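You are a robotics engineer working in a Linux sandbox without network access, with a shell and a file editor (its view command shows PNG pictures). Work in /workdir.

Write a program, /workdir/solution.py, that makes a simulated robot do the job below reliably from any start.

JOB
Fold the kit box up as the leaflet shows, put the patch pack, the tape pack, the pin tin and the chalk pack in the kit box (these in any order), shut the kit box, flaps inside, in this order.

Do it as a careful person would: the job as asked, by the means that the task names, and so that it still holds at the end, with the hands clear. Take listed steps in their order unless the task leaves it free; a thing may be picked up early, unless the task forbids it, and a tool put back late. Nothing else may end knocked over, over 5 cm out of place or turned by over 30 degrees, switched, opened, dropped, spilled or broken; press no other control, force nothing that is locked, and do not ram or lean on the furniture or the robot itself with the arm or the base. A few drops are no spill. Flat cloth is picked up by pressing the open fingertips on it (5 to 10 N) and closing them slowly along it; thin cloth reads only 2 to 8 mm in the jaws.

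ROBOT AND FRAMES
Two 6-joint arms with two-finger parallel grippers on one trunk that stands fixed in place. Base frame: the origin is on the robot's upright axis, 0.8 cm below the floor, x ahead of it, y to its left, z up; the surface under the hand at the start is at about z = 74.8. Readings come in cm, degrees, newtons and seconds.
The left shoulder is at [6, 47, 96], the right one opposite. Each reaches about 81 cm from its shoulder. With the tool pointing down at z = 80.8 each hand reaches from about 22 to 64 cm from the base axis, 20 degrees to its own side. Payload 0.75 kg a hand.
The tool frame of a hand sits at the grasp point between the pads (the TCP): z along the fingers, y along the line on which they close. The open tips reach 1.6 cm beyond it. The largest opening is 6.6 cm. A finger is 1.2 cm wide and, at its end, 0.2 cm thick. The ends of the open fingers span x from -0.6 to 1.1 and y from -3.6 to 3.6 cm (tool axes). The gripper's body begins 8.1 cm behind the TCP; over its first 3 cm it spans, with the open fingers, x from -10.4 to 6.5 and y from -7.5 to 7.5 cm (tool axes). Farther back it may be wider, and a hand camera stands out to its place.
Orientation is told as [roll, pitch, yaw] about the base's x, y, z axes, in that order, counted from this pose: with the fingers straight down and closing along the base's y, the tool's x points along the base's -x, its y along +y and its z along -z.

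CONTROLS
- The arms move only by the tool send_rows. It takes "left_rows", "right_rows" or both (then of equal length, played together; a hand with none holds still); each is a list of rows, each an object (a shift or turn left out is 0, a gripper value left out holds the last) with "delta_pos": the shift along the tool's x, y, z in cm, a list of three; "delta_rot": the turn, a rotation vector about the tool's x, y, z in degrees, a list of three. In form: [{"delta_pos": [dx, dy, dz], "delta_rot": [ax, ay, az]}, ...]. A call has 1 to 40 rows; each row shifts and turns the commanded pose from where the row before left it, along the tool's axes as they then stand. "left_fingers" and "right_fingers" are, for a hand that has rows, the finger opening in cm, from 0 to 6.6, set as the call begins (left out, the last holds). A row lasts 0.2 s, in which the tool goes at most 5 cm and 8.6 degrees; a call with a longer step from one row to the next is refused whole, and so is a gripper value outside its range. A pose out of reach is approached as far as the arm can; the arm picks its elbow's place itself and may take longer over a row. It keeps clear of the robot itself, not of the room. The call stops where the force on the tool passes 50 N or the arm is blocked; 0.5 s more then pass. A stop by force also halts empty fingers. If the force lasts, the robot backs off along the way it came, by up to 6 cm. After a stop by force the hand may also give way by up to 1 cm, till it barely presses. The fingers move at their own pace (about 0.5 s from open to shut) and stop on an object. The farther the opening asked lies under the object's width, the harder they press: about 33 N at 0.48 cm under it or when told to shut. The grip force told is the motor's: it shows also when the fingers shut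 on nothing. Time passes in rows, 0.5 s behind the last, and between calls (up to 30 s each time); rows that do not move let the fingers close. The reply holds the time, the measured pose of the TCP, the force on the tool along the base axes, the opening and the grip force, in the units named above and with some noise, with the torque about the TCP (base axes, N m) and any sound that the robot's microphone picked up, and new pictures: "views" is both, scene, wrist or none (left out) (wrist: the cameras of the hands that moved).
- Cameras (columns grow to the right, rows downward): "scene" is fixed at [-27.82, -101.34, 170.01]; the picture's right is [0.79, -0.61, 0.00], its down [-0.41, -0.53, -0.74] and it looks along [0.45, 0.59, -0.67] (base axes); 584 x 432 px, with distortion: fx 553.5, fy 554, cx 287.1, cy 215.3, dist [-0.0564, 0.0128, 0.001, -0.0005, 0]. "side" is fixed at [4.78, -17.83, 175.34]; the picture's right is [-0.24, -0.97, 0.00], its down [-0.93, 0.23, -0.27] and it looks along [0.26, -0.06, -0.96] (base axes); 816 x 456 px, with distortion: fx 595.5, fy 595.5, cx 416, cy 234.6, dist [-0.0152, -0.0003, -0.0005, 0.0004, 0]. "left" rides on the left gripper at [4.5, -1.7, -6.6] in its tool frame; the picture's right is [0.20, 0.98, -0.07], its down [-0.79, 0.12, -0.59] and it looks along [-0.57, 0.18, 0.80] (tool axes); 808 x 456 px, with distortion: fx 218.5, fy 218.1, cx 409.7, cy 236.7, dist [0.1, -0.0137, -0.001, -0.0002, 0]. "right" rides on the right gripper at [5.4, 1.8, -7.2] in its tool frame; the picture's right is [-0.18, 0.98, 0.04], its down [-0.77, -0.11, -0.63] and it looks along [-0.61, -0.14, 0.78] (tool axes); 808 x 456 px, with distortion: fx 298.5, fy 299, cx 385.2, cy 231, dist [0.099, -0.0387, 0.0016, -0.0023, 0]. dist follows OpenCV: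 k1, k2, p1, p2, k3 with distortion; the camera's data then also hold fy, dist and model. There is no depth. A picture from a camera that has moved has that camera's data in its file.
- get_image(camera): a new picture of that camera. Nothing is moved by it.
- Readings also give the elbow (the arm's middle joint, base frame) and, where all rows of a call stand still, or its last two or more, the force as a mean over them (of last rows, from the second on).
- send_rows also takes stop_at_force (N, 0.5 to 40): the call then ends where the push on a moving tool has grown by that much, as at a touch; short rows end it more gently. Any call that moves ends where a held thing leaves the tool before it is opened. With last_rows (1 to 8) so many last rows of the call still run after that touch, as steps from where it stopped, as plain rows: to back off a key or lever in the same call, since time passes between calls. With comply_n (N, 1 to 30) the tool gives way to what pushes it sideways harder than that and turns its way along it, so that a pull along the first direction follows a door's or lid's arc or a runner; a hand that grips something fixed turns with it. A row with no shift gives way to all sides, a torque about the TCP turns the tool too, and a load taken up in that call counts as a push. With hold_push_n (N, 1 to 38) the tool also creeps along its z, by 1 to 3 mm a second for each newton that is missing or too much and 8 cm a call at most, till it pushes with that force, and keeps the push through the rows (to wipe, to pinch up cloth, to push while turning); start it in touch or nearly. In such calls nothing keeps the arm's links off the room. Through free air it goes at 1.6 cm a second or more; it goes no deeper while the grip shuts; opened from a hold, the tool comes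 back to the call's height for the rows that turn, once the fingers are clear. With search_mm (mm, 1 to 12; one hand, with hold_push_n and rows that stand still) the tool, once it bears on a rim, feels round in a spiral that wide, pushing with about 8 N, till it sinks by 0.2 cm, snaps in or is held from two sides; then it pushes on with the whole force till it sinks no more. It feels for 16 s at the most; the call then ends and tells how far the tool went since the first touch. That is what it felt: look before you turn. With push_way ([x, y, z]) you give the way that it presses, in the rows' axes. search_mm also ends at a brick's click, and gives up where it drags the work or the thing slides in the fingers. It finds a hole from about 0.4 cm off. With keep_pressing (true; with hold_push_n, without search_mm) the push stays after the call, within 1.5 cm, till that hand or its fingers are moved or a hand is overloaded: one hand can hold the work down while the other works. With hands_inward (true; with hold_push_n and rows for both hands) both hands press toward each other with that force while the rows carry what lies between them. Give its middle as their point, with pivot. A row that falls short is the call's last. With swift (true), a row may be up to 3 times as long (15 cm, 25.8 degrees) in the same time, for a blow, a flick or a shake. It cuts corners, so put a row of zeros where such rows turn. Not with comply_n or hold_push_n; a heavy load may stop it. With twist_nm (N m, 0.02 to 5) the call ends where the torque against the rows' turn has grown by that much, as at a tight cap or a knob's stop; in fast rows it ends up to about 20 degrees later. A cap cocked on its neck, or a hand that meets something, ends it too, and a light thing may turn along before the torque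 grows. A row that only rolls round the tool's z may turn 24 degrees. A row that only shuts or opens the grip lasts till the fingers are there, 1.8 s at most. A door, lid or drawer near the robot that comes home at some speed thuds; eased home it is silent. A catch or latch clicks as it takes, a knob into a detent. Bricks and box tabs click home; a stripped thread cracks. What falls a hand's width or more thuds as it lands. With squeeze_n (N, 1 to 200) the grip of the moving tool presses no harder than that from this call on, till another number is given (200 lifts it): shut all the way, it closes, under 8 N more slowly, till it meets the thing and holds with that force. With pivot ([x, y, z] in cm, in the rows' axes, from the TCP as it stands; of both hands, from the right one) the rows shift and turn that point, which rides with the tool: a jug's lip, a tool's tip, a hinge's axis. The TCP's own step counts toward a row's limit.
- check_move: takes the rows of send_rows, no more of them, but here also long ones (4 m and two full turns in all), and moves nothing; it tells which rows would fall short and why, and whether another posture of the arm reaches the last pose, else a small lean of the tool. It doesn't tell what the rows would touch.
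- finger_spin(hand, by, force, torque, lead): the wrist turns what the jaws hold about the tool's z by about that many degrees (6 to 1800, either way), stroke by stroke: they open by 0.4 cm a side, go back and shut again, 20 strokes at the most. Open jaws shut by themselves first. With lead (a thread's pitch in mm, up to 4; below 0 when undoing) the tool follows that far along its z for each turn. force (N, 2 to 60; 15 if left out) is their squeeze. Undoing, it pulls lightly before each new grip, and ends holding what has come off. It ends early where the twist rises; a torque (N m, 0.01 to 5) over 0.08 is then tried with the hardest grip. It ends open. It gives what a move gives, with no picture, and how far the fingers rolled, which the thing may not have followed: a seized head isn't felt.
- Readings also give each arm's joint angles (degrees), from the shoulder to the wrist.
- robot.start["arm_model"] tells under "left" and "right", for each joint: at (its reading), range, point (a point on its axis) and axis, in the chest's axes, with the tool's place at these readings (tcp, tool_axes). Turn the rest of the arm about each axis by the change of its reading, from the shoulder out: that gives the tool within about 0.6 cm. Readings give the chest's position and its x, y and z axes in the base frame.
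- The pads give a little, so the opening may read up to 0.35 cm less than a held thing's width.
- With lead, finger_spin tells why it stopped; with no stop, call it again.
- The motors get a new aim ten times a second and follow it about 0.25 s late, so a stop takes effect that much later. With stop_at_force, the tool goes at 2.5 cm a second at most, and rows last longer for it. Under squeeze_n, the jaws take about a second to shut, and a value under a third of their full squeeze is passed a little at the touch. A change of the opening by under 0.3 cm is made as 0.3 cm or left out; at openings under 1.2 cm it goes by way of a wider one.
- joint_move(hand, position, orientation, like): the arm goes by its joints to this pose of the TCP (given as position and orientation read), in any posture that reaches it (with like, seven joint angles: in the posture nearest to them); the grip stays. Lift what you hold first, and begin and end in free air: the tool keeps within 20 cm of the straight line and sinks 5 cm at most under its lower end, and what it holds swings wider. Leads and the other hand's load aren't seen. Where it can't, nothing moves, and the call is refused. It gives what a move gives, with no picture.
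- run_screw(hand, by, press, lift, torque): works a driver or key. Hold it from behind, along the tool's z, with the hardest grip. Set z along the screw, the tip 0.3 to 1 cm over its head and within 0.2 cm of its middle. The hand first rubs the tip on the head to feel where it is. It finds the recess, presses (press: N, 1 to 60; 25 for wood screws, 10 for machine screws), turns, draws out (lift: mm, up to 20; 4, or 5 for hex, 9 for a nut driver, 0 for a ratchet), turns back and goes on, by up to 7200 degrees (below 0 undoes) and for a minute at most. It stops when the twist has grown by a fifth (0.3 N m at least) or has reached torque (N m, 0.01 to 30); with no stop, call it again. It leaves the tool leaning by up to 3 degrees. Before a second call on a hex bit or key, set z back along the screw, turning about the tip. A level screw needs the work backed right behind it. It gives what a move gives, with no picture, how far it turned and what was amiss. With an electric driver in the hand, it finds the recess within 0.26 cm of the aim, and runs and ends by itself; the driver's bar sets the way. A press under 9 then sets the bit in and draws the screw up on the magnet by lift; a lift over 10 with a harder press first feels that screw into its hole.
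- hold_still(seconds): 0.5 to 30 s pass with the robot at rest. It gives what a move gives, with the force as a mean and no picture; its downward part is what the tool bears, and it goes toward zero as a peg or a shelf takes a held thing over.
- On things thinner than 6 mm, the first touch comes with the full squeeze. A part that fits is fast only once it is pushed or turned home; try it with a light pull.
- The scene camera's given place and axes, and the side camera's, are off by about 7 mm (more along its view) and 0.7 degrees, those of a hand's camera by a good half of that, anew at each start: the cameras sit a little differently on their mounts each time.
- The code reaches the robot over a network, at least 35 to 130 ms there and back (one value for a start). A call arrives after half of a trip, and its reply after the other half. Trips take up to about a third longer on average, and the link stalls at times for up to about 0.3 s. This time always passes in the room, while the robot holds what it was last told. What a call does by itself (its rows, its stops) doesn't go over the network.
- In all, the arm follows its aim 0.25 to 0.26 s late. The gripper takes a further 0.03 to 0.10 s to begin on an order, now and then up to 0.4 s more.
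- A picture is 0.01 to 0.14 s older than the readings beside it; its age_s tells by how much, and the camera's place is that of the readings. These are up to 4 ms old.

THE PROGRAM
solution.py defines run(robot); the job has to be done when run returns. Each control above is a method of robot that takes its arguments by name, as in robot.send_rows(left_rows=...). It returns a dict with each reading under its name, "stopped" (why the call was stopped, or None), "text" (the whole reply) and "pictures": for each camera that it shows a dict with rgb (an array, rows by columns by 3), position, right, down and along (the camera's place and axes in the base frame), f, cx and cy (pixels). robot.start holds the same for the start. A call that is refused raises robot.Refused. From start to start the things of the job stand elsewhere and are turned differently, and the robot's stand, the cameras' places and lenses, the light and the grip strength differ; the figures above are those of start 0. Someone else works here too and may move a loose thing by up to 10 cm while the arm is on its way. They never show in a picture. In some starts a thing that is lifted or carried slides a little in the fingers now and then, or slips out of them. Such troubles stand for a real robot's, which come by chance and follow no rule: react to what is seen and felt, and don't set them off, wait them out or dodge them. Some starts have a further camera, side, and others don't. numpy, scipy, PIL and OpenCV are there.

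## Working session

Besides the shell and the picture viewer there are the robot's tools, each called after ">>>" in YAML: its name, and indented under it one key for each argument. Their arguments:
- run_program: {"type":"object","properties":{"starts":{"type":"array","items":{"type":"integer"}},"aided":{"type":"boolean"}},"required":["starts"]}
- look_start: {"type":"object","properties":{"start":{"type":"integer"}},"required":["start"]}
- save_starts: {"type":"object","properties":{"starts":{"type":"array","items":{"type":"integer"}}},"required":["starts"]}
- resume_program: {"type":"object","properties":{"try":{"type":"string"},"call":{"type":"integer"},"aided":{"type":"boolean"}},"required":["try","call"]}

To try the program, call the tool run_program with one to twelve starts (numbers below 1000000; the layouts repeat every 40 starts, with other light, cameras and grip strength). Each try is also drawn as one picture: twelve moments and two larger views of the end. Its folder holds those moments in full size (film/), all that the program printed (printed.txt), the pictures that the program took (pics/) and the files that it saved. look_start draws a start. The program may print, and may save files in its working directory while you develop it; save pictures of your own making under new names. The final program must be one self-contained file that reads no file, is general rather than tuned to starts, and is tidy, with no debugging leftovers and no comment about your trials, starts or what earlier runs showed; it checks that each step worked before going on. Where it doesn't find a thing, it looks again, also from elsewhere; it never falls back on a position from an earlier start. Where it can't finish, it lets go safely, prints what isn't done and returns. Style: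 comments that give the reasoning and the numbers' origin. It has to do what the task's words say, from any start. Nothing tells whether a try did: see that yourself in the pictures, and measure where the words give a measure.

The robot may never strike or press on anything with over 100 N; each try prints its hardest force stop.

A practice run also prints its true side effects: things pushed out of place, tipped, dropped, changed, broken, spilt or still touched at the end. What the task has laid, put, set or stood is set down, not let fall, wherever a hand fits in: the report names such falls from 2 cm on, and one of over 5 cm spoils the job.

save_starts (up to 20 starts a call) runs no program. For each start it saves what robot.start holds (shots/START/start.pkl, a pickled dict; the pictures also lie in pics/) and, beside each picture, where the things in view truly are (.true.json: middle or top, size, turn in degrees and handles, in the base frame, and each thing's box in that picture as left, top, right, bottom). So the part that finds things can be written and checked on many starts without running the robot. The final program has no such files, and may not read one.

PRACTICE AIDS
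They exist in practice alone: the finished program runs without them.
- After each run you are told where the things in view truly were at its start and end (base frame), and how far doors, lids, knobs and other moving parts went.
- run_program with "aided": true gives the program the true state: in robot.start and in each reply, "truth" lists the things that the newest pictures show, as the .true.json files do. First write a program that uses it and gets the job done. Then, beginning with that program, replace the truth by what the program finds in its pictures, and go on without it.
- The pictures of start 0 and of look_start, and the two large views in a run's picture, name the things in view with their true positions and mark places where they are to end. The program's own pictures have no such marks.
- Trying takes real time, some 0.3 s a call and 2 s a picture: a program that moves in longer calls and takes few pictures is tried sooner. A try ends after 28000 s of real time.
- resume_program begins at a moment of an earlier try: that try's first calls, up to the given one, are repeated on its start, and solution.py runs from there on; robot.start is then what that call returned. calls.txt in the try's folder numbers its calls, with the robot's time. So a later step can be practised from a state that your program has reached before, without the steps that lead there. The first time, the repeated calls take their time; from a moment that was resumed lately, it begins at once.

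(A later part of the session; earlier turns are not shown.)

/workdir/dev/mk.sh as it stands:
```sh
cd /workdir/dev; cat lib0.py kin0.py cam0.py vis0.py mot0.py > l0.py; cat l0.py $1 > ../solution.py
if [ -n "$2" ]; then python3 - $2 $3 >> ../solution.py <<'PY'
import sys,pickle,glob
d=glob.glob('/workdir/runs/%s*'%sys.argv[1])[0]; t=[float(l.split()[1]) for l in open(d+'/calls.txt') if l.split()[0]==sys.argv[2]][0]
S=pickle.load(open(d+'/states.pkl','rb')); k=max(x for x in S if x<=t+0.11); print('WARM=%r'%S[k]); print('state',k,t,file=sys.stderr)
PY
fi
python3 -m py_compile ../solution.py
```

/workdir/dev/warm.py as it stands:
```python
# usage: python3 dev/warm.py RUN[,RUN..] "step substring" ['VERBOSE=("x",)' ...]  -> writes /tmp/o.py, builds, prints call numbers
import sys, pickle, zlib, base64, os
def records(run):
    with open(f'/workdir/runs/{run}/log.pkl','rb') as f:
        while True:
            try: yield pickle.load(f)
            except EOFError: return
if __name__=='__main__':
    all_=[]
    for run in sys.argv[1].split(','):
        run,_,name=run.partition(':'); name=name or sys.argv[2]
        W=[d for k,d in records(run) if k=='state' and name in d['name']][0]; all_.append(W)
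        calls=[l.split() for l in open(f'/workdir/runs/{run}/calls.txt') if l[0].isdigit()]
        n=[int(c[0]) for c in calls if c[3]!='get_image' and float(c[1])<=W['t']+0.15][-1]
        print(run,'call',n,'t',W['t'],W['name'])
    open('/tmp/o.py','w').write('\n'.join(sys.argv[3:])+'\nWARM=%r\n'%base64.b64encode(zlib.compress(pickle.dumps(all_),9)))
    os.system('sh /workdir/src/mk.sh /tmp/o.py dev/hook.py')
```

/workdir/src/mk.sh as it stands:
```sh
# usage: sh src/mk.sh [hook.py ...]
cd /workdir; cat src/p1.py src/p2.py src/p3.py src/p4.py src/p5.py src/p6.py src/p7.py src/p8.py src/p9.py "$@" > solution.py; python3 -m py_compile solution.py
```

```bash
cd /workdir && cat src/p6.py
```

```text
# ---------------------------------------------------------------- the folding steps
# All poses in this part are in the box frame.

# One hand's share in a step: the poses that it goes through, and what they were made from.
Part = namedtuple("Part", "hand choice poses opening")


def bent(out, degrees):
    """The direction of a panel that lay towards `out` and is bent up by so many degrees."""
    return out * cos(degrees) + UP * sin(degrees)


def slanted(tilt, roll):
    """Tool axes with the fingers tilted towards +Y; at roll 0 they close along X."""
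    return turn(EX, tilt) @ turn(UP, roll) @ frame(-UP, EX)


def on_panel(angles, name, point):
    """Where a point, given on the flat blank, is when that panel is folded."""
    origin, axes = panel_poses(angles)[name]
    return origin + axes @ point


def holding_down(hand, y, tilts):
    """The ways for a shut hand to pin the flat card; a tilted fingertip stands on its corner."""
    axes = [slanted(tilt, roll) for tilt, roll in product(tilts, (0, 90, 180, 270))]
    return [Part(hand, None, [(EY * y + UP * (CARD + 0.5 * abs(a[2, 0])), a)], 0) for a in axes]


class Step:
    """A step of the leaflet.

    `peak` holds the angles to which it bends its creases, `result` those that they
    spring back to, `least` those that the next steps can do with, and `scans` all
    that a look afterwards has to reckon with.
    """
    name, peak, result, least, scans = "", {}, {}, {}, []
    rounds = 1         # how often it has to be done when all goes well
    in_place = False   # whether it has to follow the step before without a move of the box

    def roles(self, angles):
        """For each hand that is needed, the parts that it could play."""
        raise NotImplementedError

    def shortfall(self, scene):
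        return max(least - scene.box.angles[name] for name, least in self.least.items())


class Crease(Step):
    """One finger pins the card inside the crease while the other draws the panel's edge over it.

    The jaws span little more than the panel, so this takes several rounds: the
    steeper the panel stands, the farther inside the first finger can be set.
    """
    rounds = 3

    def __init__(self, panel, middle, peak, least):
        self.name, self.panel = f"folding up the {panel}", panel
        self.peak, self.result, self.least = {panel: peak}, {panel: 0.6 * peak}, {panel: least}
        self.scans = [{panel: range(0, 112, 3)}]
        _, self.out, at, self.width, _ = PANELS[panel]
        self.crease = self.out * at + EY * middle

    def pose(self, flip, inset, tilt, opening):
        across = bent(self.out, tilt)
        pinned = self.crease - self.out * inset + UP * 0.25
        return pinned + across * opening / 2, frame(-bent(self.out, tilt + 90), flip * across)

    def roles(self, angles):
        first = 6.2 - self.width
        stages = (first, 0, OPEN), (first, 30, OPEN), (first, 50, OPEN), (3.2, 0, OPEN), (3.2, 45, 2.5)
        return [[Part(hand, flip, [self.pose(flip, *stage) for stage in stages], OPEN)
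                 for hand, flip in product(HANDS, (1, -1))]]

    def run(self, job, part):
        start = job.box.angles[self.panel]
        if start < 17:
            self.lever(job, part.hand, part.choice)
        else:
            self.draw_over(job, part.hand, part.choice, start)

    def lever(self, job, hand, flip):
        """Nothing gets under a flat panel: squeeze against its edge and tip the hand."""
        drive, inset = job.drive, 6.2 - self.width   # leaves the outer finger 4 mm beyond the edge
        job.press(hand, self.pose(flip, inset, -2.5, OPEN), OPEN, 25)
        drive.move(hand, fingers=0, squeeze_n=10, still=5)
        job.move(hand, self.pose(flip, inset + 0.15, -1.5, drive.opening(hand)), still=2)
        for tilt in range(10, 51, 10):
            drive.keep_push(hand, 25)
            job.move(hand, *[self.pose(flip, inset + 0.15, t, drive.opening(hand))
                             for t in np.linspace(tilt - 7.5, tilt, 4)])
            if drive.opening(hand) < self.width - 1:
                raise Setback("the panel's edge slipped off the finger")
        drive.wait(5)
        drive.arms[hand].force *= 0.4
        job.move(hand, self.pose(flip, inset, 50, OPEN), fingers=OPEN, still=2)
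        job.move(hand, *[self.pose(flip, inset, tilt, OPEN) for tilt in range(45, -1, -5)])

    def strokes(self, start, inset):
        """Tilts and openings at which the panel's edge stays on one spot of the outer pad."""
        on_pad, strokes = self.width * sin(start) - 0.1, [(0, inset + self.width * cos(start))]
        for angle in np.linspace(start, self.peak[self.panel], 9)[1:]:
            edge = self.out * inset + bent(self.out, angle) * self.width
            rolling = np.degrees(np.arctan2(edge[2], edge @ self.out) - np.arcsin(min(on_pad / norm(edge), 1)))
            if rolling > 48 and angle < 103:   # the hand can tip no farther, and the edge would jam
                break
            tilt = min(max(rolling, angle - 85, strokes[-1][0]), strokes[-1][0] + 12, 45)
            strokes.append((tilt, max(edge @ bent(self.out, tilt), inset * sin(angle) / sin(angle - tilt))))
        return strokes

    def draw_over(self, job, hand, flip, start):
        inset = min(6.1 - self.width * cos(start), 4.3)
        strokes = self.strokes(start, inset)
        job.press(hand, self.pose(flip, inset, 0, OPEN), OPEN, 26)
        for tilt, opening in strokes:   # the jaws only push when asked for less than is between them
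            job.drive.keep_push(hand, 26)
            job.move(hand, self.pose(flip, inset, tilt, opening - 0.2), fingers=opening - 0.4, squeeze_n=9, degrees=3)
        job.drive.wait(8)
        for tilt, opening in strokes[:1:-1]:   # ease it back, or it would fling the blank about
            job.drive.keep_push(hand, 12)
            job.move(hand, self.pose(flip, inset, tilt, opening), fingers=opening)


class Ear(Step):
    """The outer finger sweeps an ear round its upright crease while the other hand pins the blank.

    It pushes low down and with its flat inner face: pushed at the top, the side wall
    would lean in and jam the ear on the floor.
    """
    OPENING = 4.5

    def __init__(self, side, end):
        self.panel, self.wall = f"{side} {end} ear", f"{side} side"
        self.name = f"turning in the {self.panel}"
        self.peak, self.result = {self.panel: 160}, {self.wall: 83, self.panel: 93}
        self.least = {self.wall: 72, self.panel: 83}
        self.scans = [{self.wall: range(35, 96, 3), self.panel: range(0, 112, 3)}]
        self.x, self.y = (1 if side == "far" else -1), (1 if end == "front" else -1)

    def pose(self, axes, angle):
        """The fingertip 4.2 cm out along the ear, half a finger behind it and 7 mm over the floor."""
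        angles = {**dict.fromkeys(PANELS, 0), self.wall: 80, self.panel: angle}
        foot = on_panel(angles, self.panel, (9.2 * self.x, 12 * self.y, -0.5))
        return foot * (1, 1, 0) + UP - EX * self.x * self.OPENING / 2, axes

    def righting(self, axes, leaning_at):
        """Come down outside the side wall's top edge, and push the wall upright."""
        outside = 9.7 + WALL * cos(leaning_at)
        return [(np.array([self.x * (x - self.OPENING / 2), 4 * self.y, z]), axes)
                for x, z in ((outside, 7.5), (outside, 3.5 * sin(leaning_at)), (8.7, 3.5))]

    def roles(self, angles):
        if self.y > 0:
            holds, hand, tilts = holding_down("right", -7, (15, 30, 40)), "left", (-4, -15)
        else:
            holds, hand, tilts = holding_down("left", 7, (-15, -30, -40)), "right", (12, 28)
        pushes = []
        for axes in (slanted(tilt, roll) for tilt, roll in product(tilts, (0, 180))):
            sweep = [self.pose(axes, angle) for angle in (-30, 45, 100, 160)]
            pushes.append(Part(hand, axes, sweep + self.righting(axes, 65), self.OPENING))
        return [holds, pushes]

    def stand_wall_up(self, job, push, leaning_at):
        path = self.righting(push.choice, leaning_at)
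        job.move(push.hand, *path, step=1.2)
        job.drive.wait(8)
        job.move(push.hand, *path[::-1])

    def run(self, job, hold, push):
        def arc(start, end):
            return [self.pose(push.choice, angle) for angle in np.linspace(start, end, 14)]

        job.press(hold.hand, hold.poses[0], 0, 24)
        sweep, back = arc(min(job.box.angles[self.panel], 85) - 30, self.peak[self.panel]), arc(150, 70)
        job.approach(push.hand, sweep[0], self.OPENING)
        if job.box.angles[self.wall] < 74:
            self.stand_wall_up(job, push, job.box.angles[self.wall] - 5)
        job.move(push.hand, shifted(sweep[0], UP * 6.5), *sweep, step=1)
        job.drive.wait(9)
        job.move(push.hand, *back, shifted(back[-1], UP * 6.5))
        self.stand_wall_up(job, push, 65)   # the ear has pushed it out that far


class LiftFront(Step):
    """Lift the front wall by the standing inner wall, so that a finger will fit under it."""
    name = "lifting the front wall"
    peak, result, least = {"front": 62}, {"front": 33}, {"front": 20}
    scans = [{"front": range(0, 61, 4), "inner": range(40, 91, 5)}]

    @staticmethod
    def pose(flip, front):
        upright = 78 + 0.4 * front   # the soft inner crease gives, so the hand need not turn fully
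        root = EY * 8.16 + UP * CARD / 2 + bent(EY, front) * 5.98
        return root + bent(EY, upright) * 1.5, frame(-bent(EY, upright), flip * EY)

    def roles(self, angles):
        return [holding_down("right", -3.5, (28, 38)),
                [Part("left", flip, [self.pose(flip, a) for a in (0, 62)], 3) for flip in (1, -1)]]

    def run(self, job, hold, lift):
        job.press("right", hold.poses[0], 0, 22)
        arc = [self.pose(lift.choice, a) for a in np.linspace(job.box.angles["front"], self.peak["front"], 12)]
        job.approach("left", arc[0], 4.5)
        job.pinch("left", arc[0], 12)
        job.move("left", *arc)
        job.drive.wait(8)
        job.move("left", *[self.pose(lift.choice, a) for a in (55, 48, 41, 34)])
        job.drive.move("left", fingers=4.5, still=2)


class RollFront(Step):
    """Roll the front wall over the ears, and press it down till its tabs click into the floor.

    The left hand's jaws are a fork: the outer finger stands the wall up and backs it,
    the inner one draws the inner wall over and down. The right hand pins the blank
    meanwhile, and then presses on the fold that the fork holds together.
    """
    name = "locking the front wall"
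    result = peak = dict.fromkeys(
        ("front", "rim", "inner", "far side", "near side", "far front ear", "near front ear"), 90)
    scans = [{"front": range(20, 91, 5), "rim": (0, 20, 40, 60, 85), "inner": (65, 80, 95)},
             {"far side": range(70, 91, 4)}, {"near side": range(70, 91, 4)}]
    # Height of the outer fingertip, tilt and opening. The jaws narrow while they are still
    # high, so that the inner fingertip lands on the inner wall's face and not on its edge.
    OVER = ((5.2, 48, 4.2), (3.8, 45, 4.6), (3.6, 30, 4.2), (3.4, 22, 4.0), (3.2, 15, 3.7),
            (3.0, 5, 3.4), (2.5, 0, 2.8), (1.7, 0, 2.4), (1.7, 0, 1.6), (1.7, 0, 0.8))

    @staticmethod
    def fork(flip, y, z, tilt, opening):
        return np.array([2, y, z]) - bent(EY, -tilt) * opening / 2, frame(-bent(EY, 90 - tilt), flip * EY)

    def roles(self, angles):
        stages = (16, 1, 40, OPEN), (8.1, 5.2, 48, OPEN), (8.5, 2.5, 0, 2.8)
        on_fold = [(np.array([-6.3, 7.8, 5.85]), turn(EY, -lean) @ slanted(tilt, roll))
                   for (tilt, lean), roll in product(((15, 25), (25, 15), (28, 28)), (0, 180))]
        return [[hold._replace(poses=hold.poses + [pose])
                 for pose, hold in product(on_fold, holding_down("right", -3.5, [33]))],
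                [Part("left", flip, [self.fork(flip, *stage) for stage in stages], 4) for flip in (1, -1)]]

    def shortfall(self, scene):
        return max(80 - scene.box.angles["front"], 3 * (not scene.box.clicked))

    def run(self, job, hold, roll):
        job.press("right", hold.poses[0], 0, 22)
        if job.box.angles["front"] < 80:
            self.stand_up(job, roll.choice)
            self.roll_over(job, roll.choice, self.OVER)
        else:
            job.approach("left", roll.poses[-1], 2.8)
            self.roll_over(job, roll.choice, self.OVER[-4:])
        job.box.angles.update(self.result)
        job.drive.rise("right", 9)
        self.press_home(job, hold.poses[1])

    def stand_up(self, job, flip):
        front = np.clip(job.box.angles["front"], 30, 70)
        round_the_rim = [(front, 9.2, 25), (front - 8, 8.4, 30), (front - 23, 6.5, 35)]
        rising = np.linspace((front - 20, 4.2, 35), (92, 5, 48), 6)
        path = [self.fork(flip, 8.31 + radius * cos(angle), CARD / 2 + radius * sin(angle), tilt, OPEN)
                for angle, radius, tilt in [*round_the_rim, *rising]]
        job.approach("left", path[0], OPEN, height=3)
        job.move("left", *path, step=0.7, squeeze_n=200)
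        job.drive.settle("left", most=2)
        job.drive.move("left")
        job.drive.wait(5)

    def roll_over(self, job, flip, stages):
        drive = job.drive
        for z, tilt, opening in stages:
            job.move("left", self.fork(flip, 8.3, z, tilt, opening), fingers=opening, step=0.4, degrees=3, still=2)
            for _ in range(3 if opening < 3 else 9):   # it creeps over the ears' top edges
                if drive.at("left")[0][2] - drive.aim("left")[0][2] < 0.65:
                    break
                drive.wait(5)
            if drive.opening("left") > opening + 0.9:
                raise Setback("the inner wall stands crosswise in the jaws")

    @staticmethod
    def press_home(job, on_fold):
        """Only the fold's inner 5 mm give leverage, and the fork has drawn the box along: look first."""
        drive, clicks = job.drive, job.drive.clicks
        refit([job.approach("right", on_fold, 0)], job.box)
        for across in (0, 0.25, -0.25):
            drive.press("right", job.box.to_world(shifted(on_fold, EY * across)), 15)
            for push in (22, 28, 33, 37, 40, 42, 43):   # the robot stops at 50 N
                if drive.at("right")[0][2] < job.box.table + WALL - 0.6:   # it has slid off
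                    break
                drive.keep_push("right", push)
                drive.move("right", still=2)
                drive.wait(3)
            drive.rise("right", 3)
            if drive.clicks > clicks:
                job.box.clicked = True
                return


def on_lid(back, total, along, inside, x=0.0):
    """A point so far along the lid and off its inner face; total = back wall's angle + lid's."""
    crease = np.array([x, -8.16, CARD / 2]) + bent(-EY, back) * WALL
    return crease + bent(-EY, total) * along + bent(-EY, total + 90) * inside


class RaiseLid(Step):
    """Stand the back wall and the lid up by a wing, then break in the lid's crease."""
    name = "raising the back wall and the lid"
    peak, result = {"back": 90, "lid": 20}, {"back": 44, "lid": 27}
    scans = [{"back": range(0, 70, 6), "lid": np.arange(-12, 60, 1.5)}]

    @staticmethod
    def pose(choice, back, total, out=3.3):
        """The hand turns with the lid till it leans `most` degrees; then the wing turns between the pads."""
        side, flip, most = choice
        along = bent(-EY, total)
        across = side * EX * cos(68) + bent(-EY, total + 90) * sin(68)
        slant = min(55, most - total)
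        axes = frame(-along * cos(slant) - across * sin(slant), flip * np.cross(along, across))
        return on_lid(back, total, 12.1, 0, side * 8.2) + across * out + axes[:, 2], axes

    def roles(self, angles):
        return [holding_down("left", 1.5, (-30, -38)),
                [Part("right", choice, [self.pose(choice, *at) for at in ((0, 0), (35, 52), (90, 110), (50, 112))], 3)
                 for choice in product((1, -1), (1, -1), (110, 98))]]

    def shortfall(self, scene):
        return 52 - scene.box.lid_angles()[1]

    def run(self, job, hold, lift):
        job.press("left", hold.poses[0], 0, 20)
        start = job.box.lid_angles()
        job.approach("right", self.pose(lift.choice, *start), 4, height=6)
        job.pinch("right", self.pose(lift.choice, *start), 8)
        for goal, seconds in (((10, 28), 0.5), ((92, 109), 9), ((50, 112), 8), ((45, 74), 0.5)):
            job.move("right", *[self.pose(lift.choice, *at) for at in np.linspace(start, goal, 8)], step=1)
            job.drive.wait(seconds)
            start = goal
        job.drive.move("right", fingers=3, still=2)
        job.move("right", self.pose(lift.choice, *start, out=8))


class WingsIn(Step):
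    """Both hands squeeze the wings in and lower the lid till the side walls hold them."""
    name = "bringing the lid's wings inside"
    result = {"back": 86, "lid": 58, "far wing": 86, "near wing": 86}
    peak = result
    scans = [{"back": range(30, 91, 6), "lid": np.arange(6, 92, 1.5)},
             {"tuck": range(0, 112, 4)}, {"far wing": range(40, 92, 4)}, {"near wing": range(40, 92, 4)}]

    @staticmethod
    def pose(side, choice, back, total, x, inside, along=10.5):
        tilt, flip = choice
        axes = frame(turn(EX, side * tilt) @ bent(-side * EX, -62), flip * np.array([side, 0.15, 0]))
        return on_lid(back, total, along, inside, side * x), axes

    def roles(self, angles):
        stages = (42, 68, 14, 0), (42, 68, 7.8, 2.2), (90, 158, 7.8, 2.2), (90, 158, 12, 2.2)
        return [[Part(hand, (side, choice), [self.pose(side, choice, *stage) for stage in stages], 0)
                 for choice in product((20, 0), (1, -1))] for hand, side in (("right", 1), ("left", -1))]

    def shortfall(self, scene):
        return max((72, 125) - scene.box.lid_angles())

    def run(self, job, *parts):
        def move(*stages):
            job.drive.move_both({part.hand: [job.box.to_world(self.pose(*part.choice, *stage)) for stage in stages]
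                                 for part in parts}, step=0.5)

        back, total = job.box.lid_angles()
        for part in parts:
            job.approach(part.hand, self.pose(*part.choice, back, total, 14, 0), 0, height=2)
        move((back, total, 12, 1.9), (back, total, 10, 1.9))
        for part in parts:
            job.drive.arms[part.hand].force = job.box.pose()[1] @ EX * -2.5 * part.choice[0]
        move((back, total, 7.8, 2.2))
        # The wings pass the back ears only with the back wall upright: keep drawing the lid outwards.
        move(*[(back, total, 7.8, 2.2, 10.5 + pull) for back, total, pull in (
            (70, 90, 0), (90, 108, 0.2), (90, 120, 0.4), (90, 132, 0.7), (90, 145, 1), (90, 158, 1.2))])
        job.drive.wait(8)
        for part in parts:
            job.drive.arms[part.hand].force = np.zeros(3)
        move((90, 158, 12, 2.2, 11.7))


class Shut(Step):
    """Lower the lid while the left hand steers the tuck flap past the front wall, and press it home."""
    name, in_place = "shutting the lid", True
    result = peak = {"back": 89, "lid": 91}
    scans = WingsIn.scans[:1]

    @staticmethod
    def on_top(axes, total):
        return on_lid(90, total, 9, -0.2), axes

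    @staticmethod
    def on_tuck(axes, total, tuck):
        """Half a finger's thickness makes 12 degrees at the middle of the flap."""
        return on_lid(90, total, 15.35 + 2.45 * cos(tuck - 12), 2.45 * sin(tuck - 12)), axes

    def roles(self, angles):
        tops = [slanted(tilt, roll) for tilt, roll in product((20, 35), (0, 70, 110, 180, 250, 290))]
        return [[Part("right", axes, [self.on_top(axes, total) for total in (130, 182)], 0) for axes in tops],
                [Part("left", axes, [self.on_tuck(axes, 157, 50), self.on_tuck(axes, 168, 108)], 3)
                 for axes in (slanted(-55, 180), slanted(-55, 0))]]

    def shortfall(self, scene):
        return 175 - scene.box.lid_angles()[1]

    def run(self, job, top, tuck):
        drive, start = job.drive, min(job.box.lid_angles()[1] - 8, 157)
        job.approach("right", self.on_top(top.choice, start), 0, height=4)
        job.move("right", *[self.on_top(top.choice, total) for total in np.linspace(start, 157, 4)], step=0.5)
        if job.box.lid_angles()[1] < 168:   # from 163 degrees on, the flap's edge is below the wall's top
            job.box.angles.update(back=90, lid=67)
            job.approach("left", self.on_tuck(tuck.choice, 157, 50), 3, height=4)
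            job.move("left", *[self.on_tuck(tuck.choice, 157, angle) for angle in (50, 80, 108)], step=0.5)
            drive.move_both({"left": [job.box.to_world(self.on_tuck(tuck.choice, 168, 108))],
                             "right": [job.box.to_world(self.on_top(top.choice, 168))]}, step=0.4)
            if drive.at("right")[0][2] - drive.aim("right")[0][2] > 0.5:
                raise Setback("the tuck flap stands on the front wall")
            job.move("left", shifted(self.on_tuck(tuck.choice, 168, 108), EY * 7 + UP * 6))
        job.move("right", *[self.on_top(top.choice, total) for total in (168, 174, 180, 184)], step=0.3)
        drive.keep_push("right", 10)
        drive.move("right")
        drive.wait(12)
```

```bash
cd /workdir && echo 'VERBOSE=("ing",)' > /tmp/o.py && cat src/p1.py
```

```text
"""Fold the kit box, pack the four things and shut the lid with its flaps inside.

Lengths are in cm, angles in degrees (joint vectors in radians), forces in N.
A pose is (point, axes); a hand's point lies midway between its fingertips.

The box frame has its origin on the table under the middle of the floor panel,
Y towards the front wall and X towards the side wall that is farther from the robot.

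Three properties of the card shape every step:
  * A crease keeps about 0.6 of the largest angle it was held at, so a panel that
    has to stand upright is bent to about 150 degrees first.
  * Card edges stick on the fingers (friction about 1.3), so a finger follows the
    arc of the panel that it moves and is never meant to slide on it.
  * The blank slides under a fraction of a newton, so a finger always holds it down.
"""
from collections import namedtuple
from functools import cached_property
from itertools import combinations, product

import cv2
import numpy as np
from scipy import ndimage
from scipy.spatial import cKDTree
from scipy.spatial.distance import cdist
from scipy.spatial.transform import Rotation

HANDS = ("left", "right")
EX, EY, UP = np.eye(3)
OPEN = 6.6


class Setback(Exception):
    """A step did not go as it should; it can be tried again after a new look."""


# ---------------------------------------------------------------- geometry

def cos(degrees):
    return np.cos(np.radians(degrees))


def sin(degrees):
    return np.sin(np.radians(degrees))


def norm(v):
    return np.linalg.norm(v, axis=-1)


def unit(v):
    v = np.asarray(v, float)
    return v / (norm(v)[..., None] + 1e-12)


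def other(hand):
    return HANDS[hand == "left"]


def about(index, radians):
    """Rotation matrices about the x, y or z axis (index 0, 1, 2), for any array of angles."""
    i, j = (index + 1) % 3, (index + 2) % 3
    R = np.zeros(np.shape(radians) + (3, 3))
    R[..., index, index] = 1
    R[..., i, i] = R[..., j, j] = np.cos(radians)
    R[..., j, i] = np.sin(radians)
    R[..., i, j] = -R[..., j, i]
    return R


def turn(axis, degrees):
    return cv2.Rodrigues(np.radians(degrees) * np.asarray(axis, float))[0]


def frame(z, y):
    """Tool axes with the fingers along z, closing as nearly as possible along y."""
    z = unit(z)
    y = unit(y - z * np.dot(y, z))
    return np.column_stack([np.cross(y, z), y, z])


def turn_between(a, b):
    """Rotation vector from pose a to pose b, in a's axes and in degrees."""
    return np.degrees(Rotation.from_matrix(a[1].T @ b[1]).as_rotvec())


def blend(a, b, t):
    return a[0] + (b[0] - a[0]) * t, a[1] @ turn(turn_between(a, b), t)


def steps_between(a, b, shift, degrees):
    return max(1, int(np.ceil(max(norm(b[0] - a[0]) / shift, norm(turn_between(a, b)) / degrees))))


def shifted(pose, by):
    return pose[0] + by, pose[1]


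def wrapped(degrees, period=360):
    return (degrees + period / 2) % period - period / 2


# ---------------------------------------------------------------- the arms

# Link geometry, as robot.start["arm_model"] gives it.
SHOULDER = {"left": np.array([6.0, 47.0, 96.0]), "right": np.array([6.0, -47.0, 96.0])}
UPPER_ARM, FOREARM, WRIST_TO_TIP, TCP_TO_TIP = 30.585, 30.0, 21.63, 1.65
UPPER_ARM_CRANK = np.radians(11.23)
FLANGE = np.array([[0, 0, 1.0], [0, 1, 0], [-1, 0, 0]])
POINTING_DOWN = np.diag([-1.0, 1.0, -1.0])
READING_SIGN = {"left": np.array([-1, 1, 1, -1, 1, -1]), "right": np.ones(6)}

# Working range of the joints: a little inside their limits, and with the wrist bent
# by 12 degrees or more, since its two rolls swing wildly when it is straight.
JOINT_LOW = np.array([-100, -95, 5, -110, 12, -172])
JOINT_HIGH = np.array([100, 68, 165, 110, 123, 172])

# How far each joint trails its command, identified from commanded against read angles:
# degrees per N m of outer load, degrees per N m of own weight, and the friction band.
JOINT_GIVE = np.array([0.8, 0.15, 0.12, 0.85, 0.32, 3.5])
JOINT_SAG = np.array([0, -0.152, -0.114, -0.75, -0.3, 0])
JOINT_BAND = np.array([0.1, 0.166, 0.38, 0.18, 0.23, 0.2])
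JOINT_BAND_PER_LOAD = np.array([0, 0.094, 0, 0, 0, 0])

# Spheres (x, y, z, radius; tool axes, from the fingertips) that cover the gripper's body:
# finger rail, bracket on the -x side, camera on the +x side, motor and wrist.
BODY = np.array([
    (0, 5.5, -11.5, 2.2), (0, -5.5, -11.5, 2.2), (0, 2.2, -12, 2.7), (0, -2.2, -12, 2.7),
    (-8.7, 0, -13.3, 2.9), (-5, 0, -14, 2.3), (5, 1.4, -8.8, 1.5), (5, -1.4, -8.8, 1.5),
    (3, 0, -11.5, 2.0), (0, 0, -16.5, 3.2), (0, 0, -21.6, 3.6)])


def hand_spheres(opening):
    """BODY followed by spheres along the two tapered fingers."""
    fingers = [(0, side * (opening / 2 + out), z, radius) for side in (1, -1)
               for out, z, radius in ((0.9, -8, 1.9), (0.7, -5, 1.7), (0.3, -2, 0.9))]
    return np.vstack([BODY, fingers])


def carried_by(pose, points):
    """Points given in the axes of a pose (or of an array of poses), in the outer frame."""
    return pose[0][..., None, :] + points[..., :3] @ np.swapaxes(pose[1], -1, -2)


def chain(hand, q):
    """The hand's pose, and a point on each joint's axis with that axis."""
    waist = about(2, q[0])
    elbow = SHOULDER[hand] + (waist @ about(1, q[1] + UPPER_ARM_CRANK))[:, 2] * UPPER_ARM
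    forearm = waist @ about(1, q[1] + q[2] - np.pi / 2)
    wrist = elbow + forearm[:, 0] * FOREARM
    rolled = forearm @ about(0, q[3])
    axes = rolled @ about(1, q[4]) @ about(0, q[5]) @ FLANGE
    points = np.array([SHOULDER[hand], SHOULDER[hand], elbow, wrist, wrist, wrist])
    lines = np.array([UP, waist[:, 1], waist[:, 1], forearm[:, 0], rolled[:, 1], axes[:, 2]])
    return (wrist + axes[:, 2] * WRIST_TO_TIP, axes), points, lines


def forward(hand, q):
    return chain(hand, q)[0]


def inverse(hand, pose):
    """Joint angles for a pose (or an array of poses), and the room left in cm.

    The room is negative out of reach; 4 degrees to a joint's limit count as 1 cm.
    """
    point, axes = pose
    wrist = point - axes[..., 2] * WRIST_TO_TIP - SHOULDER[hand]
    out, span = norm(wrist[..., :2]), norm(wrist)
    waist = np.arctan2(wrist[..., 1], wrist[..., 0])
    corner = (UPPER_ARM ** 2 + span ** 2 - FOREARM ** 2) / (2 * UPPER_ARM * span)
    lean = np.arctan2(out, wrist[..., 2]) - np.arccos(np.clip(corner, -1, 1))
    dip = np.arctan2(UPPER_ARM * np.cos(lean) - wrist[..., 2], out - UPPER_ARM * np.sin(lean))
    M = about(1, -dip) @ about(2, -waist) @ axes @ FLANGE.T
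    shoulder = lean - UPPER_ARM_CRANK
    q = np.stack([waist, shoulder, dip - shoulder + np.pi / 2,
                  np.arctan2(M[..., 1, 0], -M[..., 2, 0]), np.arccos(np.clip(M[..., 0, 0], -1, 1)),
                  np.arctan2(M[..., 0, 1], M[..., 0, 2])], axis=-1)
    to_limits = np.minimum(np.degrees(q) - JOINT_LOW, JOINT_HIGH - np.degrees(q)).min(axis=-1)
    return q, np.minimum(to_limits / 4, UPPER_ARM + FOREARM - 0.6 - span)


def weight_torques(pose, points, lines):
    """Torque (N m) of the arm's own weight about each joint, from three lumped masses."""
    lumps = ((1, 0.8, 0.3 * points[1] + 0.7 * points[2]),
             (2, 0.75, 0.4 * points[2] + 0.6 * points[3]),
             (5, 0.75, points[3] + pose[1] @ [-1, 0, 8]))
    torques = np.zeros(6)
    for last, mass, centre in lumps:
        torques[:last + 1] += force_torques(centre, -UP * mass * 9.81, points, lines)[:last + 1]
    return torques


def force_torques(at, force, points, lines):
    return np.sum(np.cross((at - points) / 100, force) * lines, axis=1)


def read_pose(reply, hand):
    axes = Rotation.from_euler("xyz", reply[hand + "_orientation"], degrees=True).as_matrix()
    axes = axes @ POINTING_DOWN
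    return reply[hand + "_position"] + axes[:, 2] * TCP_TO_TIP, axes


def tool_centre(pose):
    return shifted(pose, -pose[1][:, 2] * TCP_TO_TIP)


class Arm:
    """One arm's calibration, and the command that makes its soft joints end up at their aim."""

    def __init__(self, hand, reply):
        self.hand = hand
        self.offset = np.zeros(6)            # true joint angles minus read ones
        self.mount = camera_mount(reply, hand)
        self.mat_colours = []                # the mat as this arm's camera has shown it so far
        self.sent = read_pose(reply, hand)   # the pose that the robot was last told
        self.q = inverse(hand, self.sent)[0]  # the joint readings aimed at
        self.way = np.zeros(6)               # direction in which each joint last moved
        self.trim = np.zeros(6)              # degrees added after a look at the readings
        self.force = np.zeros(3)             # force that the fingertips are to exert
        self.shut = False                    # whether the fingers were last told to shut

    def pose(self):
        return forward(self.hand, self.q + self.offset)

    def solve(self, pose):
        q, room = inverse(self.hand, pose)
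        if room < -0.5:
            raise Setback(f"a pose is out of the {self.hand} hand's reach")
        return q - self.offset

    def command_for(self, q):
        """Aim at q and return the pose to send: q plus sag, friction band and load."""
        change = np.degrees(q - self.q)
        self.q = q
        self.way = np.clip(self.way + change / 0.1, -1, 1)
        self.trim *= np.exp(-np.abs(change).max() / 15)
        pose, points, lines = chain(self.hand, q)
        weight = weight_torques(pose, points, lines)
        lag = (JOINT_SAG * weight + self.way * (JOINT_BAND + JOINT_BAND_PER_LOAD * np.abs(weight))
               + JOINT_GIVE * force_torques(pose[0], self.force, points, lines) + self.trim)
        return forward(self.hand, q + np.radians(lag))


class Drive:
    """Moves both hands through true poses, and keeps the latest readings."""

    def __init__(self, robot):
        self.robot = robot
        self.reply = robot.start
        self.arms = {hand: Arm(hand, robot.start) for hand in HANDS}
        self.clicks = 0

    def aim(self, hand):
        return self.arms[hand].pose()

    def joints(self, hand):
        return inverse(hand, read_pose(self.reply, hand))[0]

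    def at(self, hand):
        return forward(hand, self.joints(hand) + self.arms[hand].offset)

    def opening(self, hand):
        return self.reply[hand + "_opening"]

    def push(self, hand):
        return self.reply[hand + "_wrist_force"][2]

    def take(self, reply):
        self.reply = reply
        self.clicks += sum(line.count("click") for line in reply["text"].split("\n")
                           if line.startswith("heard"))

    def wait(self, seconds):
        self.take(self.robot.hold_still(seconds=seconds))

    def play(self, tracks, **options):
        """Run joint tracks of equal length, cut into rows of legal size and calls of 40."""
        rows = {hand: [] for hand in tracks}
        for hand, arm in self.arms.items():
            arm.shut = options.get(hand + "_fingers", not arm.shut) == 0
        for qs in zip(*tracks.values()):
            legs = {hand: (self.arms[hand].sent, self.arms[hand].command_for(q))
                    for hand, q in zip(tracks, qs)}
            count = max(steps_between(a, b, 4.5, 8.4) for a, b in legs.values())
            for hand, (a, b) in legs.items():
                poses = [tool_centre(blend(a, b, i / count)) for i in range(count + 1)]
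                rows[hand] += [{"delta_pos": (p[1].T @ (n[0] - p[0])).tolist(),
                                "delta_rot": turn_between(p, n).tolist()}
                               for p, n in zip(poses, poses[1:])]
                self.arms[hand].sent = b
        for first in range(0, max(map(len, rows.values())), 40):
            part = {hand + "_rows": rows[hand][first:first + 40] for hand in tracks}
            self.take(self.robot.send_rows(**part, **options))
            if self.reply["stopped"]:
                return self.after_stop(tracks, options)
            if "out of reach" in self.reply["text"]:   # the robot has dropped the rows that were left
                for hand in tracks:
                    self.start_from_readings(hand)
                    self.resend(hand)
                raise Setback("a move fell short")

    def after_stop(self, tracks, options):
        """The robot takes card between half-open jaws for a held thing; then the move just goes on."""
        aims = {hand: (arm.q, arm.force) for hand, arm in self.arms.items()}
        for hand in HANDS:
            self.start_from_readings(hand)
        if "left the tool" not in self.reply["stopped"] or all(self.arms[hand].shut for hand in tracks):
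            raise Setback(f"the move was {self.reply['stopped']}")
        leader = next(iter(tracks))
        left = len(tracks[leader]) - norm(tracks[leader] - self.joints(leader)).argmin()
        for hand, (_, force) in aims.items():
            self.arms[hand].force = force
        self.play({hand: tracks.get(hand, [aims[hand][0]] * left)[-left:] for hand in HANDS}, **options)

    def start_from_readings(self, hand):
        """After a stop the robot holds the pose that it has got to."""
        arm = self.arms[hand]
        arm.force, arm.way, arm.trim = np.zeros(3), np.zeros(6), np.zeros(6)
        arm.q = self.joints(hand)
        arm.sent = arm.command_for(arm.q)

    def move_both(self, paths, step=2.5, degrees=6.5, still=0, **options):
        """Go straight through lists of poses, at most step cm and so many degrees a row."""
        paths = {hand: [self.aim(hand)] + path for hand, path in paths.items()}
        tracks = {hand: [] for hand in paths}
        for legs in zip(*(zip(path, path[1:]) for path in paths.values())):
            count = max(steps_between(a, b, step, degrees) for a, b in legs)
            for hand, (a, b) in zip(paths, legs):
                tracks[hand] += [self.arms[hand].solve(blend(a, b, (i + 1) / count))
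                                 for i in range(count)]
        self.play({hand: track + track[-1:] * still for hand, track in tracks.items()}, **options)

    def move(self, hand, *poses, fingers=None, **options):
        if fingers is not None:
            options[hand + "_fingers"] = float(np.clip(fingers, 0, OPEN))
        self.move_both({hand: list(poses) or [self.aim(hand)]}, **options)

    def rise(self, hand, height, **options):
        """Take the load off the fingertips, then go straight up as far as the arm reaches."""
        self.arms[hand].force = np.zeros(3)
        poses = [shifted(self.aim(hand), UP * h) for h in np.linspace(0, height, 5)]
        self.move(hand, *[p for p in poses if inverse(hand, p)[1] > -0.5], step=4, **options)

    def settle(self, hand, most=1.2):
        """Read what the lag model has missed, so that the next move makes up for it."""
        arm = self.arms[hand]
        miss = norm(self.at(hand)[0] - arm.pose()[0])
        if miss > most:
            raise Setback(f"the {hand} hand is held {miss:.1f} cm off its aim")
        arm.trim += 0.7 * np.degrees(arm.q - self.joints(hand))

    def keep_push(self, hand, newtons):
        """Correct the downward push of the next move by what the last reading lacks."""
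        force = self.arms[hand].force
        force[2] = np.clip(force[2] - 0.7 * (newtons - self.push(hand)), -2 * newtons, 0)

    def press(self, hand, pose, newtons):
        """From just above a surface: line up, touch down and bear on it."""
        self.move(hand, shifted(pose, UP * 0.7))
        self.settle(hand)
        self.move(hand, pose, step=0.35)
        self.arms[hand].force = -UP * 0.7 * newtons
        for _ in range(4):
            self.move(hand)
            if self.push(hand) > 0.85 * newtons:
                return
            self.keep_push(hand, newtons)
        if self.push(hand) < 0.5 * newtons:
            raise Setback(f"the {hand} hand found nothing to press on")

    def resend(self, hand):
        """Rows are relative, so tell the robot the absolute pose again whenever it is safe."""
        arm = self.arms[hand]
        point, axes = tool_centre(arm.sent)
        angles = Rotation.from_matrix(axes @ POINTING_DOWN).as_euler("xyz", degrees=True)
        posture = np.insert(np.degrees(arm.q) * READING_SIGN[hand], 2, 0)
        try:
            self.take(self.robot.joint_move(
                hand=hand, position=point.tolist(), orientation=angles.tolist(), like=posture.tolist()))
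        except self.robot.Refused:
            pass
        if norm(self.at(hand)[0] - arm.pose()[0]) > 2.5:
            self.start_from_readings(hand)
            raise Setback(f"the {hand} hand did not get where it was sent")
```

```bash
cd /workdir && cat src/p5.py src/p7.py
```

```text
class Scene:
    """All that is known of the table and of what lies on it."""

    def __init__(self):
        self.box = Box(table=74.5)   # the task's figure; calibration finds the true height
        self.things = {}             # those on the table, in the base frame
        self.packed = {}             # those in the box, in its frame
        self.room = None

    def find(self, views, name=None, within=np.inf):
        """Note where some views show one thing, or all; returns whether any was seen."""
        anywhere = carried_by(self.box.pose(), EY * 30)[0]
        expected = {n: self.things[n].middle if n in self.things else anywhere for n in SIZES}
        in_box = name is not None and np.abs(self.box.to_box(expected[name])).max() < 8
        found = find_things(views, expected, self.box.table + CARD * in_box, within)
        found = {n: thing for n, thing in found.items() if name in (n, None)}
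        self.things.update(found)
        return bool(found)

    def map(self, views):
        self.find(views)
        self.room = Room(views, self.box, self.things.values())

    def card_and_things(self, without=None):
        in_box = np.vstack([card_cloud(self.box.angles)] + [thing.cloud() for thing in self.packed.values()])
        on_table = [thing.cloud() for name, thing in self.things.items() if name != without]
        return cKDTree(np.vstack(on_table + [carried_by(self.box.pose(), in_box)]))

    def gap(self, centres, radii):
        gaps = [platform_gap(centres), centres[:, 2] - self.box.table]
        if self.room:
            gaps += [self.room.gap(centres), self.card_and_things().query(centres)[0]]
        return (np.min(gaps, axis=0) - radii).min()


# ---------------------------------------------------------------- moving about

def bearing_from(hand, point):
    away = point - SHOULDER[hand]
    return np.degrees(np.arctan2(away[1], away[0]))


def leaning(bearing, tilt, heading):
    """Tool axes with the fingers tilted towards `bearing` and the camera facing `heading`."""
    return turn([sin(bearing), -cos(bearing), 0], tilt) @ turn(UP, heading) @ POINTING_DOWN


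def spheres_gap(a, b):
    return (norm(a[0][:, None] - b[0]) - a[1][:, None] - b[1]).min()


class Pilot:
    """Takes the hands through free air and points their cameras."""

    # Drawn in above the robot's platform, out of the other hand's way and sight.
    REST = {"left": (np.array([27.0, 38, 104]), POINTING_DOWN),
            "right": (np.array([27.0, -42, 104]), POINTING_DOWN)}

    def __init__(self, drive, scene):
        self.drive, self.scene = drive, scene
        self.at_work = set()   # hands that must not be sent out of the way

    def gap(self, hand, track, opening, berth=2.5):
        """The least room that the arm has along a joint track; the other arm gets an extra berth."""
        second = self.drive.arms[other(hand)]
        spheres = [np.concatenate(part) for part in zip(*(
            arm_spheres(hand, q + self.drive.arms[hand].offset, opening) for q in track))]
        beside = arm_spheres(second.hand, second.q + second.offset, self.drive.opening(second.hand))
        return min(self.scene.gap(*spheres), spheres_gap(spheres, beside) - berth * (second.hand not in self.at_work))

    def route(self, hand, pose, opening):
        """The lowest clear joint track to a pose, and its gap; leaning the upper arm back lifts it."""
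        start, goal = self.drive.arms[hand].q, self.drive.arms[hand].solve(pose)
        wanted = min(2.5, self.gap(hand, [start, goal], opening) - 0.2)
        routes = []
        for lean, draw in ((0, 0), (7, 0), (9, 5), (15, 0), (20, 12), (28, 0), (38, 22), (50, 15)):
            lift = np.radians([0, -lean, draw, 0, 0, 0])
            lifted = [np.clip(q + lift, np.radians(JOINT_LOW - 2), np.radians(JOINT_HIGH + 2)) for q in (start, goal)]
            corners = [start] + lifted * (lean > 0) + [goal]
            track = [a + (b - a) * t for a, b in zip(corners, corners[1:])
                     for t in np.linspace(0, 1, 2 + int(np.degrees(norm((b - a) * [2, 2, 2, 1, 1, 1])) / 8))[1:]]
            routes.append((self.gap(hand, track, opening), track))
            if routes[-1][0] >= wanted:
                break
        return max(routes, key=lambda route: route[0])

    def travel(self, hand, pose, fingers=None):
        widest = max(self.drive.opening(hand), fingers or 0)
        gap, track = self.route(hand, pose, widest)
        if gap < min(1, self.gap(hand, track, widest, berth=-99)) and pose is not self.REST[hand]:
            self.make_room(hand)
            _, track = self.route(hand, pose, widest)
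        at_start, on_the_way = (self.gap(hand, qs, widest, berth=0) for qs in ([self.drive.arms[hand].q], track))
        if on_the_way < min(0, at_start) - 0.6:
            raise Setback(f"the {hand} hand has no free way to {pose[0].round().tolist()}")
        self.drive.play({hand: track + track[-1:]}, **({} if fingers is None else {hand + "_fingers": fingers}))

    def park(self, hand):
        if norm(self.drive.aim(hand)[0] - self.REST[hand][0]) > 4:
            self.travel(hand, self.REST[hand])

    def make_room(self, hand):
        """Send the other hand to its rest unless it is at work; this one may have to leave first."""
        if other(hand) not in self.at_work:
            try:
                self.park(other(hand))
            except Setback:
                self.park(hand)
                self.park(other(hand))

    def view_from(self, hand, pose, fingers=OPEN):
        self.travel(hand, pose, float(fingers))
        self.drive.resend(hand)
        self.drive.move(hand, views="wrist")
        return View(self.drive, hand)

    def viewpoints(self, hand, target, seen_at):
        """Free poses that have a target at one of the given points of the tool frame."""
        bearing, found = bearing_from(hand, target), []
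        for point, tilt, swing, heading in product(seen_at, (0, 18, 35, 50), (0, 50, -50), range(-180, 180, 30)):
            axes = leaning(bearing + swing, tilt, heading)
            pose = target - axes @ point, axes
            q, room = inverse(hand, pose)
            looks_down = (axes @ self.drive.arms[hand].mount[1])[2, 2] < -cos(75)
            if (tilt or not swing) and looks_down and room > 1 and self.gap(hand, [q], OPEN, berth=-99) > 3:
                found.append(pose)
        return found


def most_varied(hand, poses, count):
    """So many of the poses that differ most in their joint angles, sorted by wrist roll."""
    joints = np.reshape([inverse(hand, pose)[0] for pose in poses], (-1, 6)) * [2, 2, 2, 1.5, 2, 1]
    chosen = [0][:len(poses)]
    while len(chosen) < min(count, len(poses)):
        chosen.append(norm(joints[:, None] - joints[chosen]).min(axis=1).argmax())
    return [poses[i] for i in sorted(chosen, key=lambda i: joints[i, 5])]


# ---------------------------------------------------------------- where to do each step

PLACES = np.array(list(product(range(26, 52, 2), range(-36, 16, 2), np.arange(-52.5, 46, 7.5))))
MOVE_STRAIN, THING_STRAIN = 4, 1.5   # moving the box is as bad as a margin of 1 cm; a thing less so


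def strain(margin):
    """The cost of having so many cm to spare: none from 3 up, steep below 0."""
    return np.maximum(0, 3 - margin) ** 2 + 30 * np.maximum(0, -margin)


def part_spheres(part, count=None):
    spheres = hand_spheres(part.opening)[:count]
    return np.vstack([carried_by(pose, spheres) for pose in part.poses]), np.tile(spheres[:, 3], len(part.poses))


class Options:
    """The ways of doing something to the box, and how well they go at any places of it."""

    def __init__(self, room, roles, angles, peak):
        self.room, self.roles = room, roles
        before, after = card_cloud(angles), card_cloud({**angles, **peak})
        moved = norm(after - before) > 0.1
        swept = np.vstack([before, after[moved]])
        self.card = swept[np.unique(np.round(swept / 2.5), axis=0, return_index=True)[1]]
        spine = [on_panel(angles, name, EY * y) for name, y in (("front", 11), ("lid", -24))]
        self.resting = np.array([(x, y, 0) for x, y in product((-5, 5), (-5, 5))] + [p for p in spine if p[2] < 1])
        fingers = [part_spheres(part)[0] for role in roles for part in role]
        self.footprint = np.array([point for point in np.vstack([swept] + fingers) if point[2] < 4.5]) * (1, 1, 0)
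        still, anywhere = cKDTree(before[~moved]), cKDTree(swept)

        def own_strain(part):
            centres, radii = part_spheres(part, len(BODY))
            card = still if len(part.poses) > 1 else anywhere
            return strain((np.minimum(card.query(centres)[0] + 1.5, centres[:, 2] + 2) - radii).min())

        self.own = [[own_strain(part) + 0.01 * rank for rank, part in enumerate(role)] for role in roles]
        self.ways = list(product(*roles))
        self.crowding = [strain(spheres_gap(*map(part_spheres, way)) + 1.5) if len(way) > 1 else 0
                         for way in self.ways]

    def part_strain(self, part, box):
        points, axes = map(np.array, zip(*part.poses))
        tips, (centres, radii) = carried_by(box, points), part_spheres(part)
        q, reach = inverse(part.hand, (tips, box[1][:, None] @ axes))
        rolls_over = (np.abs(np.diff(q[..., 5])) > np.pi).any(axis=1)   # through the wrist's end stop
        reach = reach.min(axis=1) - 20 * rolls_over
        clear = (self.room.gap(carried_by(box, centres)) - radii).min(axis=1)
        backed = np.where(points[:, 2] < 0.8, self.room.inside(tips), 9).min(axis=1)
        return strain(reach) + strain(clear + 1) + strain(backed)

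    def strains(self, places):
        """One row for each way, one column for each place."""
        box = place_pose(places, self.room.table)
        card = (strain(self.room.gap(carried_by(box, self.card)).min(axis=1) + 2)
                + strain(self.room.inside(carried_by(box, self.resting)).min(axis=1)))
        parts = [[own + self.part_strain(part, box) for part, own in zip(role, owns)]
                 for role, owns in zip(self.roles, self.own)]
        return np.array([card + crowding + sum(way) for way, crowding in zip(product(*parts), self.crowding)])

    def best(self, places):
        """The way that does best at the worst of some places, and its strain."""
        strains = self.strains(np.atleast_2d(places)).max(axis=1)
        return self.ways[strains.argmin()], strains.min()

    def covers(self, places, thing):
        """For each place, whether the card or a finger would come within 2 cm of the thing."""
        origins, axes = place_pose(places, thing.middle[2])
        distances = cKDTree(self.footprint).query(np.einsum("ni,nij->nj", thing.middle - origins, axes))[0]
        return distances < thing.radius + 2


def box_grips(angles):
    """To move the box, pinch a wall; while none stands, press both fingertips on the floor."""
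    walls = [(out * at + bent(out, angles[name]) * 3.3, bent(out, angles[name]), out)
             for name, out, at in (("far side", EX, 8.65), ("near side", -EX, 8.65), ("front", EY, 7.82))
             if angles[name] > 68]
    if not walls:
        return [Part(hand, "press", [(EY * y + UP * CARD, slanted(tilt, roll))], OPEN)
                for hand, y, tilt, roll in product(HANDS, (0, -5), (0, 25, -25), (0, 180))]
    return [Part(hand, "pinch", [(point, frame(-up, flip * out) @ turn(EY, lean))], 3)
            for lean, (point, up, out), hand, flip in product((0, 25, -25), walls, HANDS, (1, -1))]


class Planner:
    """Chooses the box's place for each step: both hands reach only a small part of the table."""

    def __init__(self, scene, steps):
        self.scene, self.options = scene, {}
        angles = scene.box.angles
        for step in steps:
            self.options[step] = Options(scene.room, step.roles(angles), angles, step.peak)
            angles = {**angles, **step.result}
        self.on_grid = {step: options.strains(PLACES).min(axis=0) for step, options in self.options.items()}

    def moving(self):
        return Options(self.scene.room, [box_grips(self.scene.box.angles)], self.scene.box.angles, {})

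    def move_strains(self, goals):
        """Pressed on the table, the blank follows a turn of only about 1.5 degrees for each cm."""
        here, moving = self.scene.box.place, self.moving()
        strains = moving.strains(np.linspace(here, goals, 5).reshape(-1, 3)).reshape(-1, 5, len(goals))
        too_sharp = np.maximum(0, np.abs(goals - here)[:, 2] - 1.5 * norm((goals - here)[:, :2]) - 3)
        return strains.max(axis=1).min(axis=0) / 2 + too_sharp * (moving.ways[0][0].choice == "press")

    def places(self, steps):
        """The cheapest row of places for the steps that are left, found from the last one back."""
        here = self.scene.box.place
        places = np.vstack([here, PLACES])
        tables, ahead = [], 0
        for step in steps[::-1]:
            options = self.options[step]
            staying = np.append(options.best(here)[1], self.on_grid[step]) + ahead
            in_the_way = sum(options.covers(places, thing) for thing in self.scene.things.values())
            going = staying + MOVE_STRAIN + THING_STRAIN * in_the_way + 0.05 * norm((places - here) * (1, 1, 0.3))
            if step.in_place:
                going += np.inf
            elif step is steps[0]:
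                likely = np.argsort(going)
                going[likely[:150]] += self.move_strains(places[likely[:150]])
                going[likely[150:]] = np.inf
            ahead = np.minimum(staying, going.min())
            tables.insert(0, (staying, going))
        chosen = [0]
        for staying, going in tables:
            chosen.append(going.argmin() if going.min() < staying[chosen[-1]] else chosen[-1])
        return places[chosen[1:]]

    def needed_ground(self, steps, places):
        """Points of the table that the box or a finger will pass over."""
        points = []
        for step, start, goal in zip(steps, [self.scene.box.place, *places], places):
            lane = np.linspace(goal, start, 2 + int(norm(goal - start) / 6))
            points.append(carried_by(place_pose(lane, self.scene.box.table), self.options[step].footprint[::2]))
        return np.vstack([part.reshape(-1, 3) for part in points])
```

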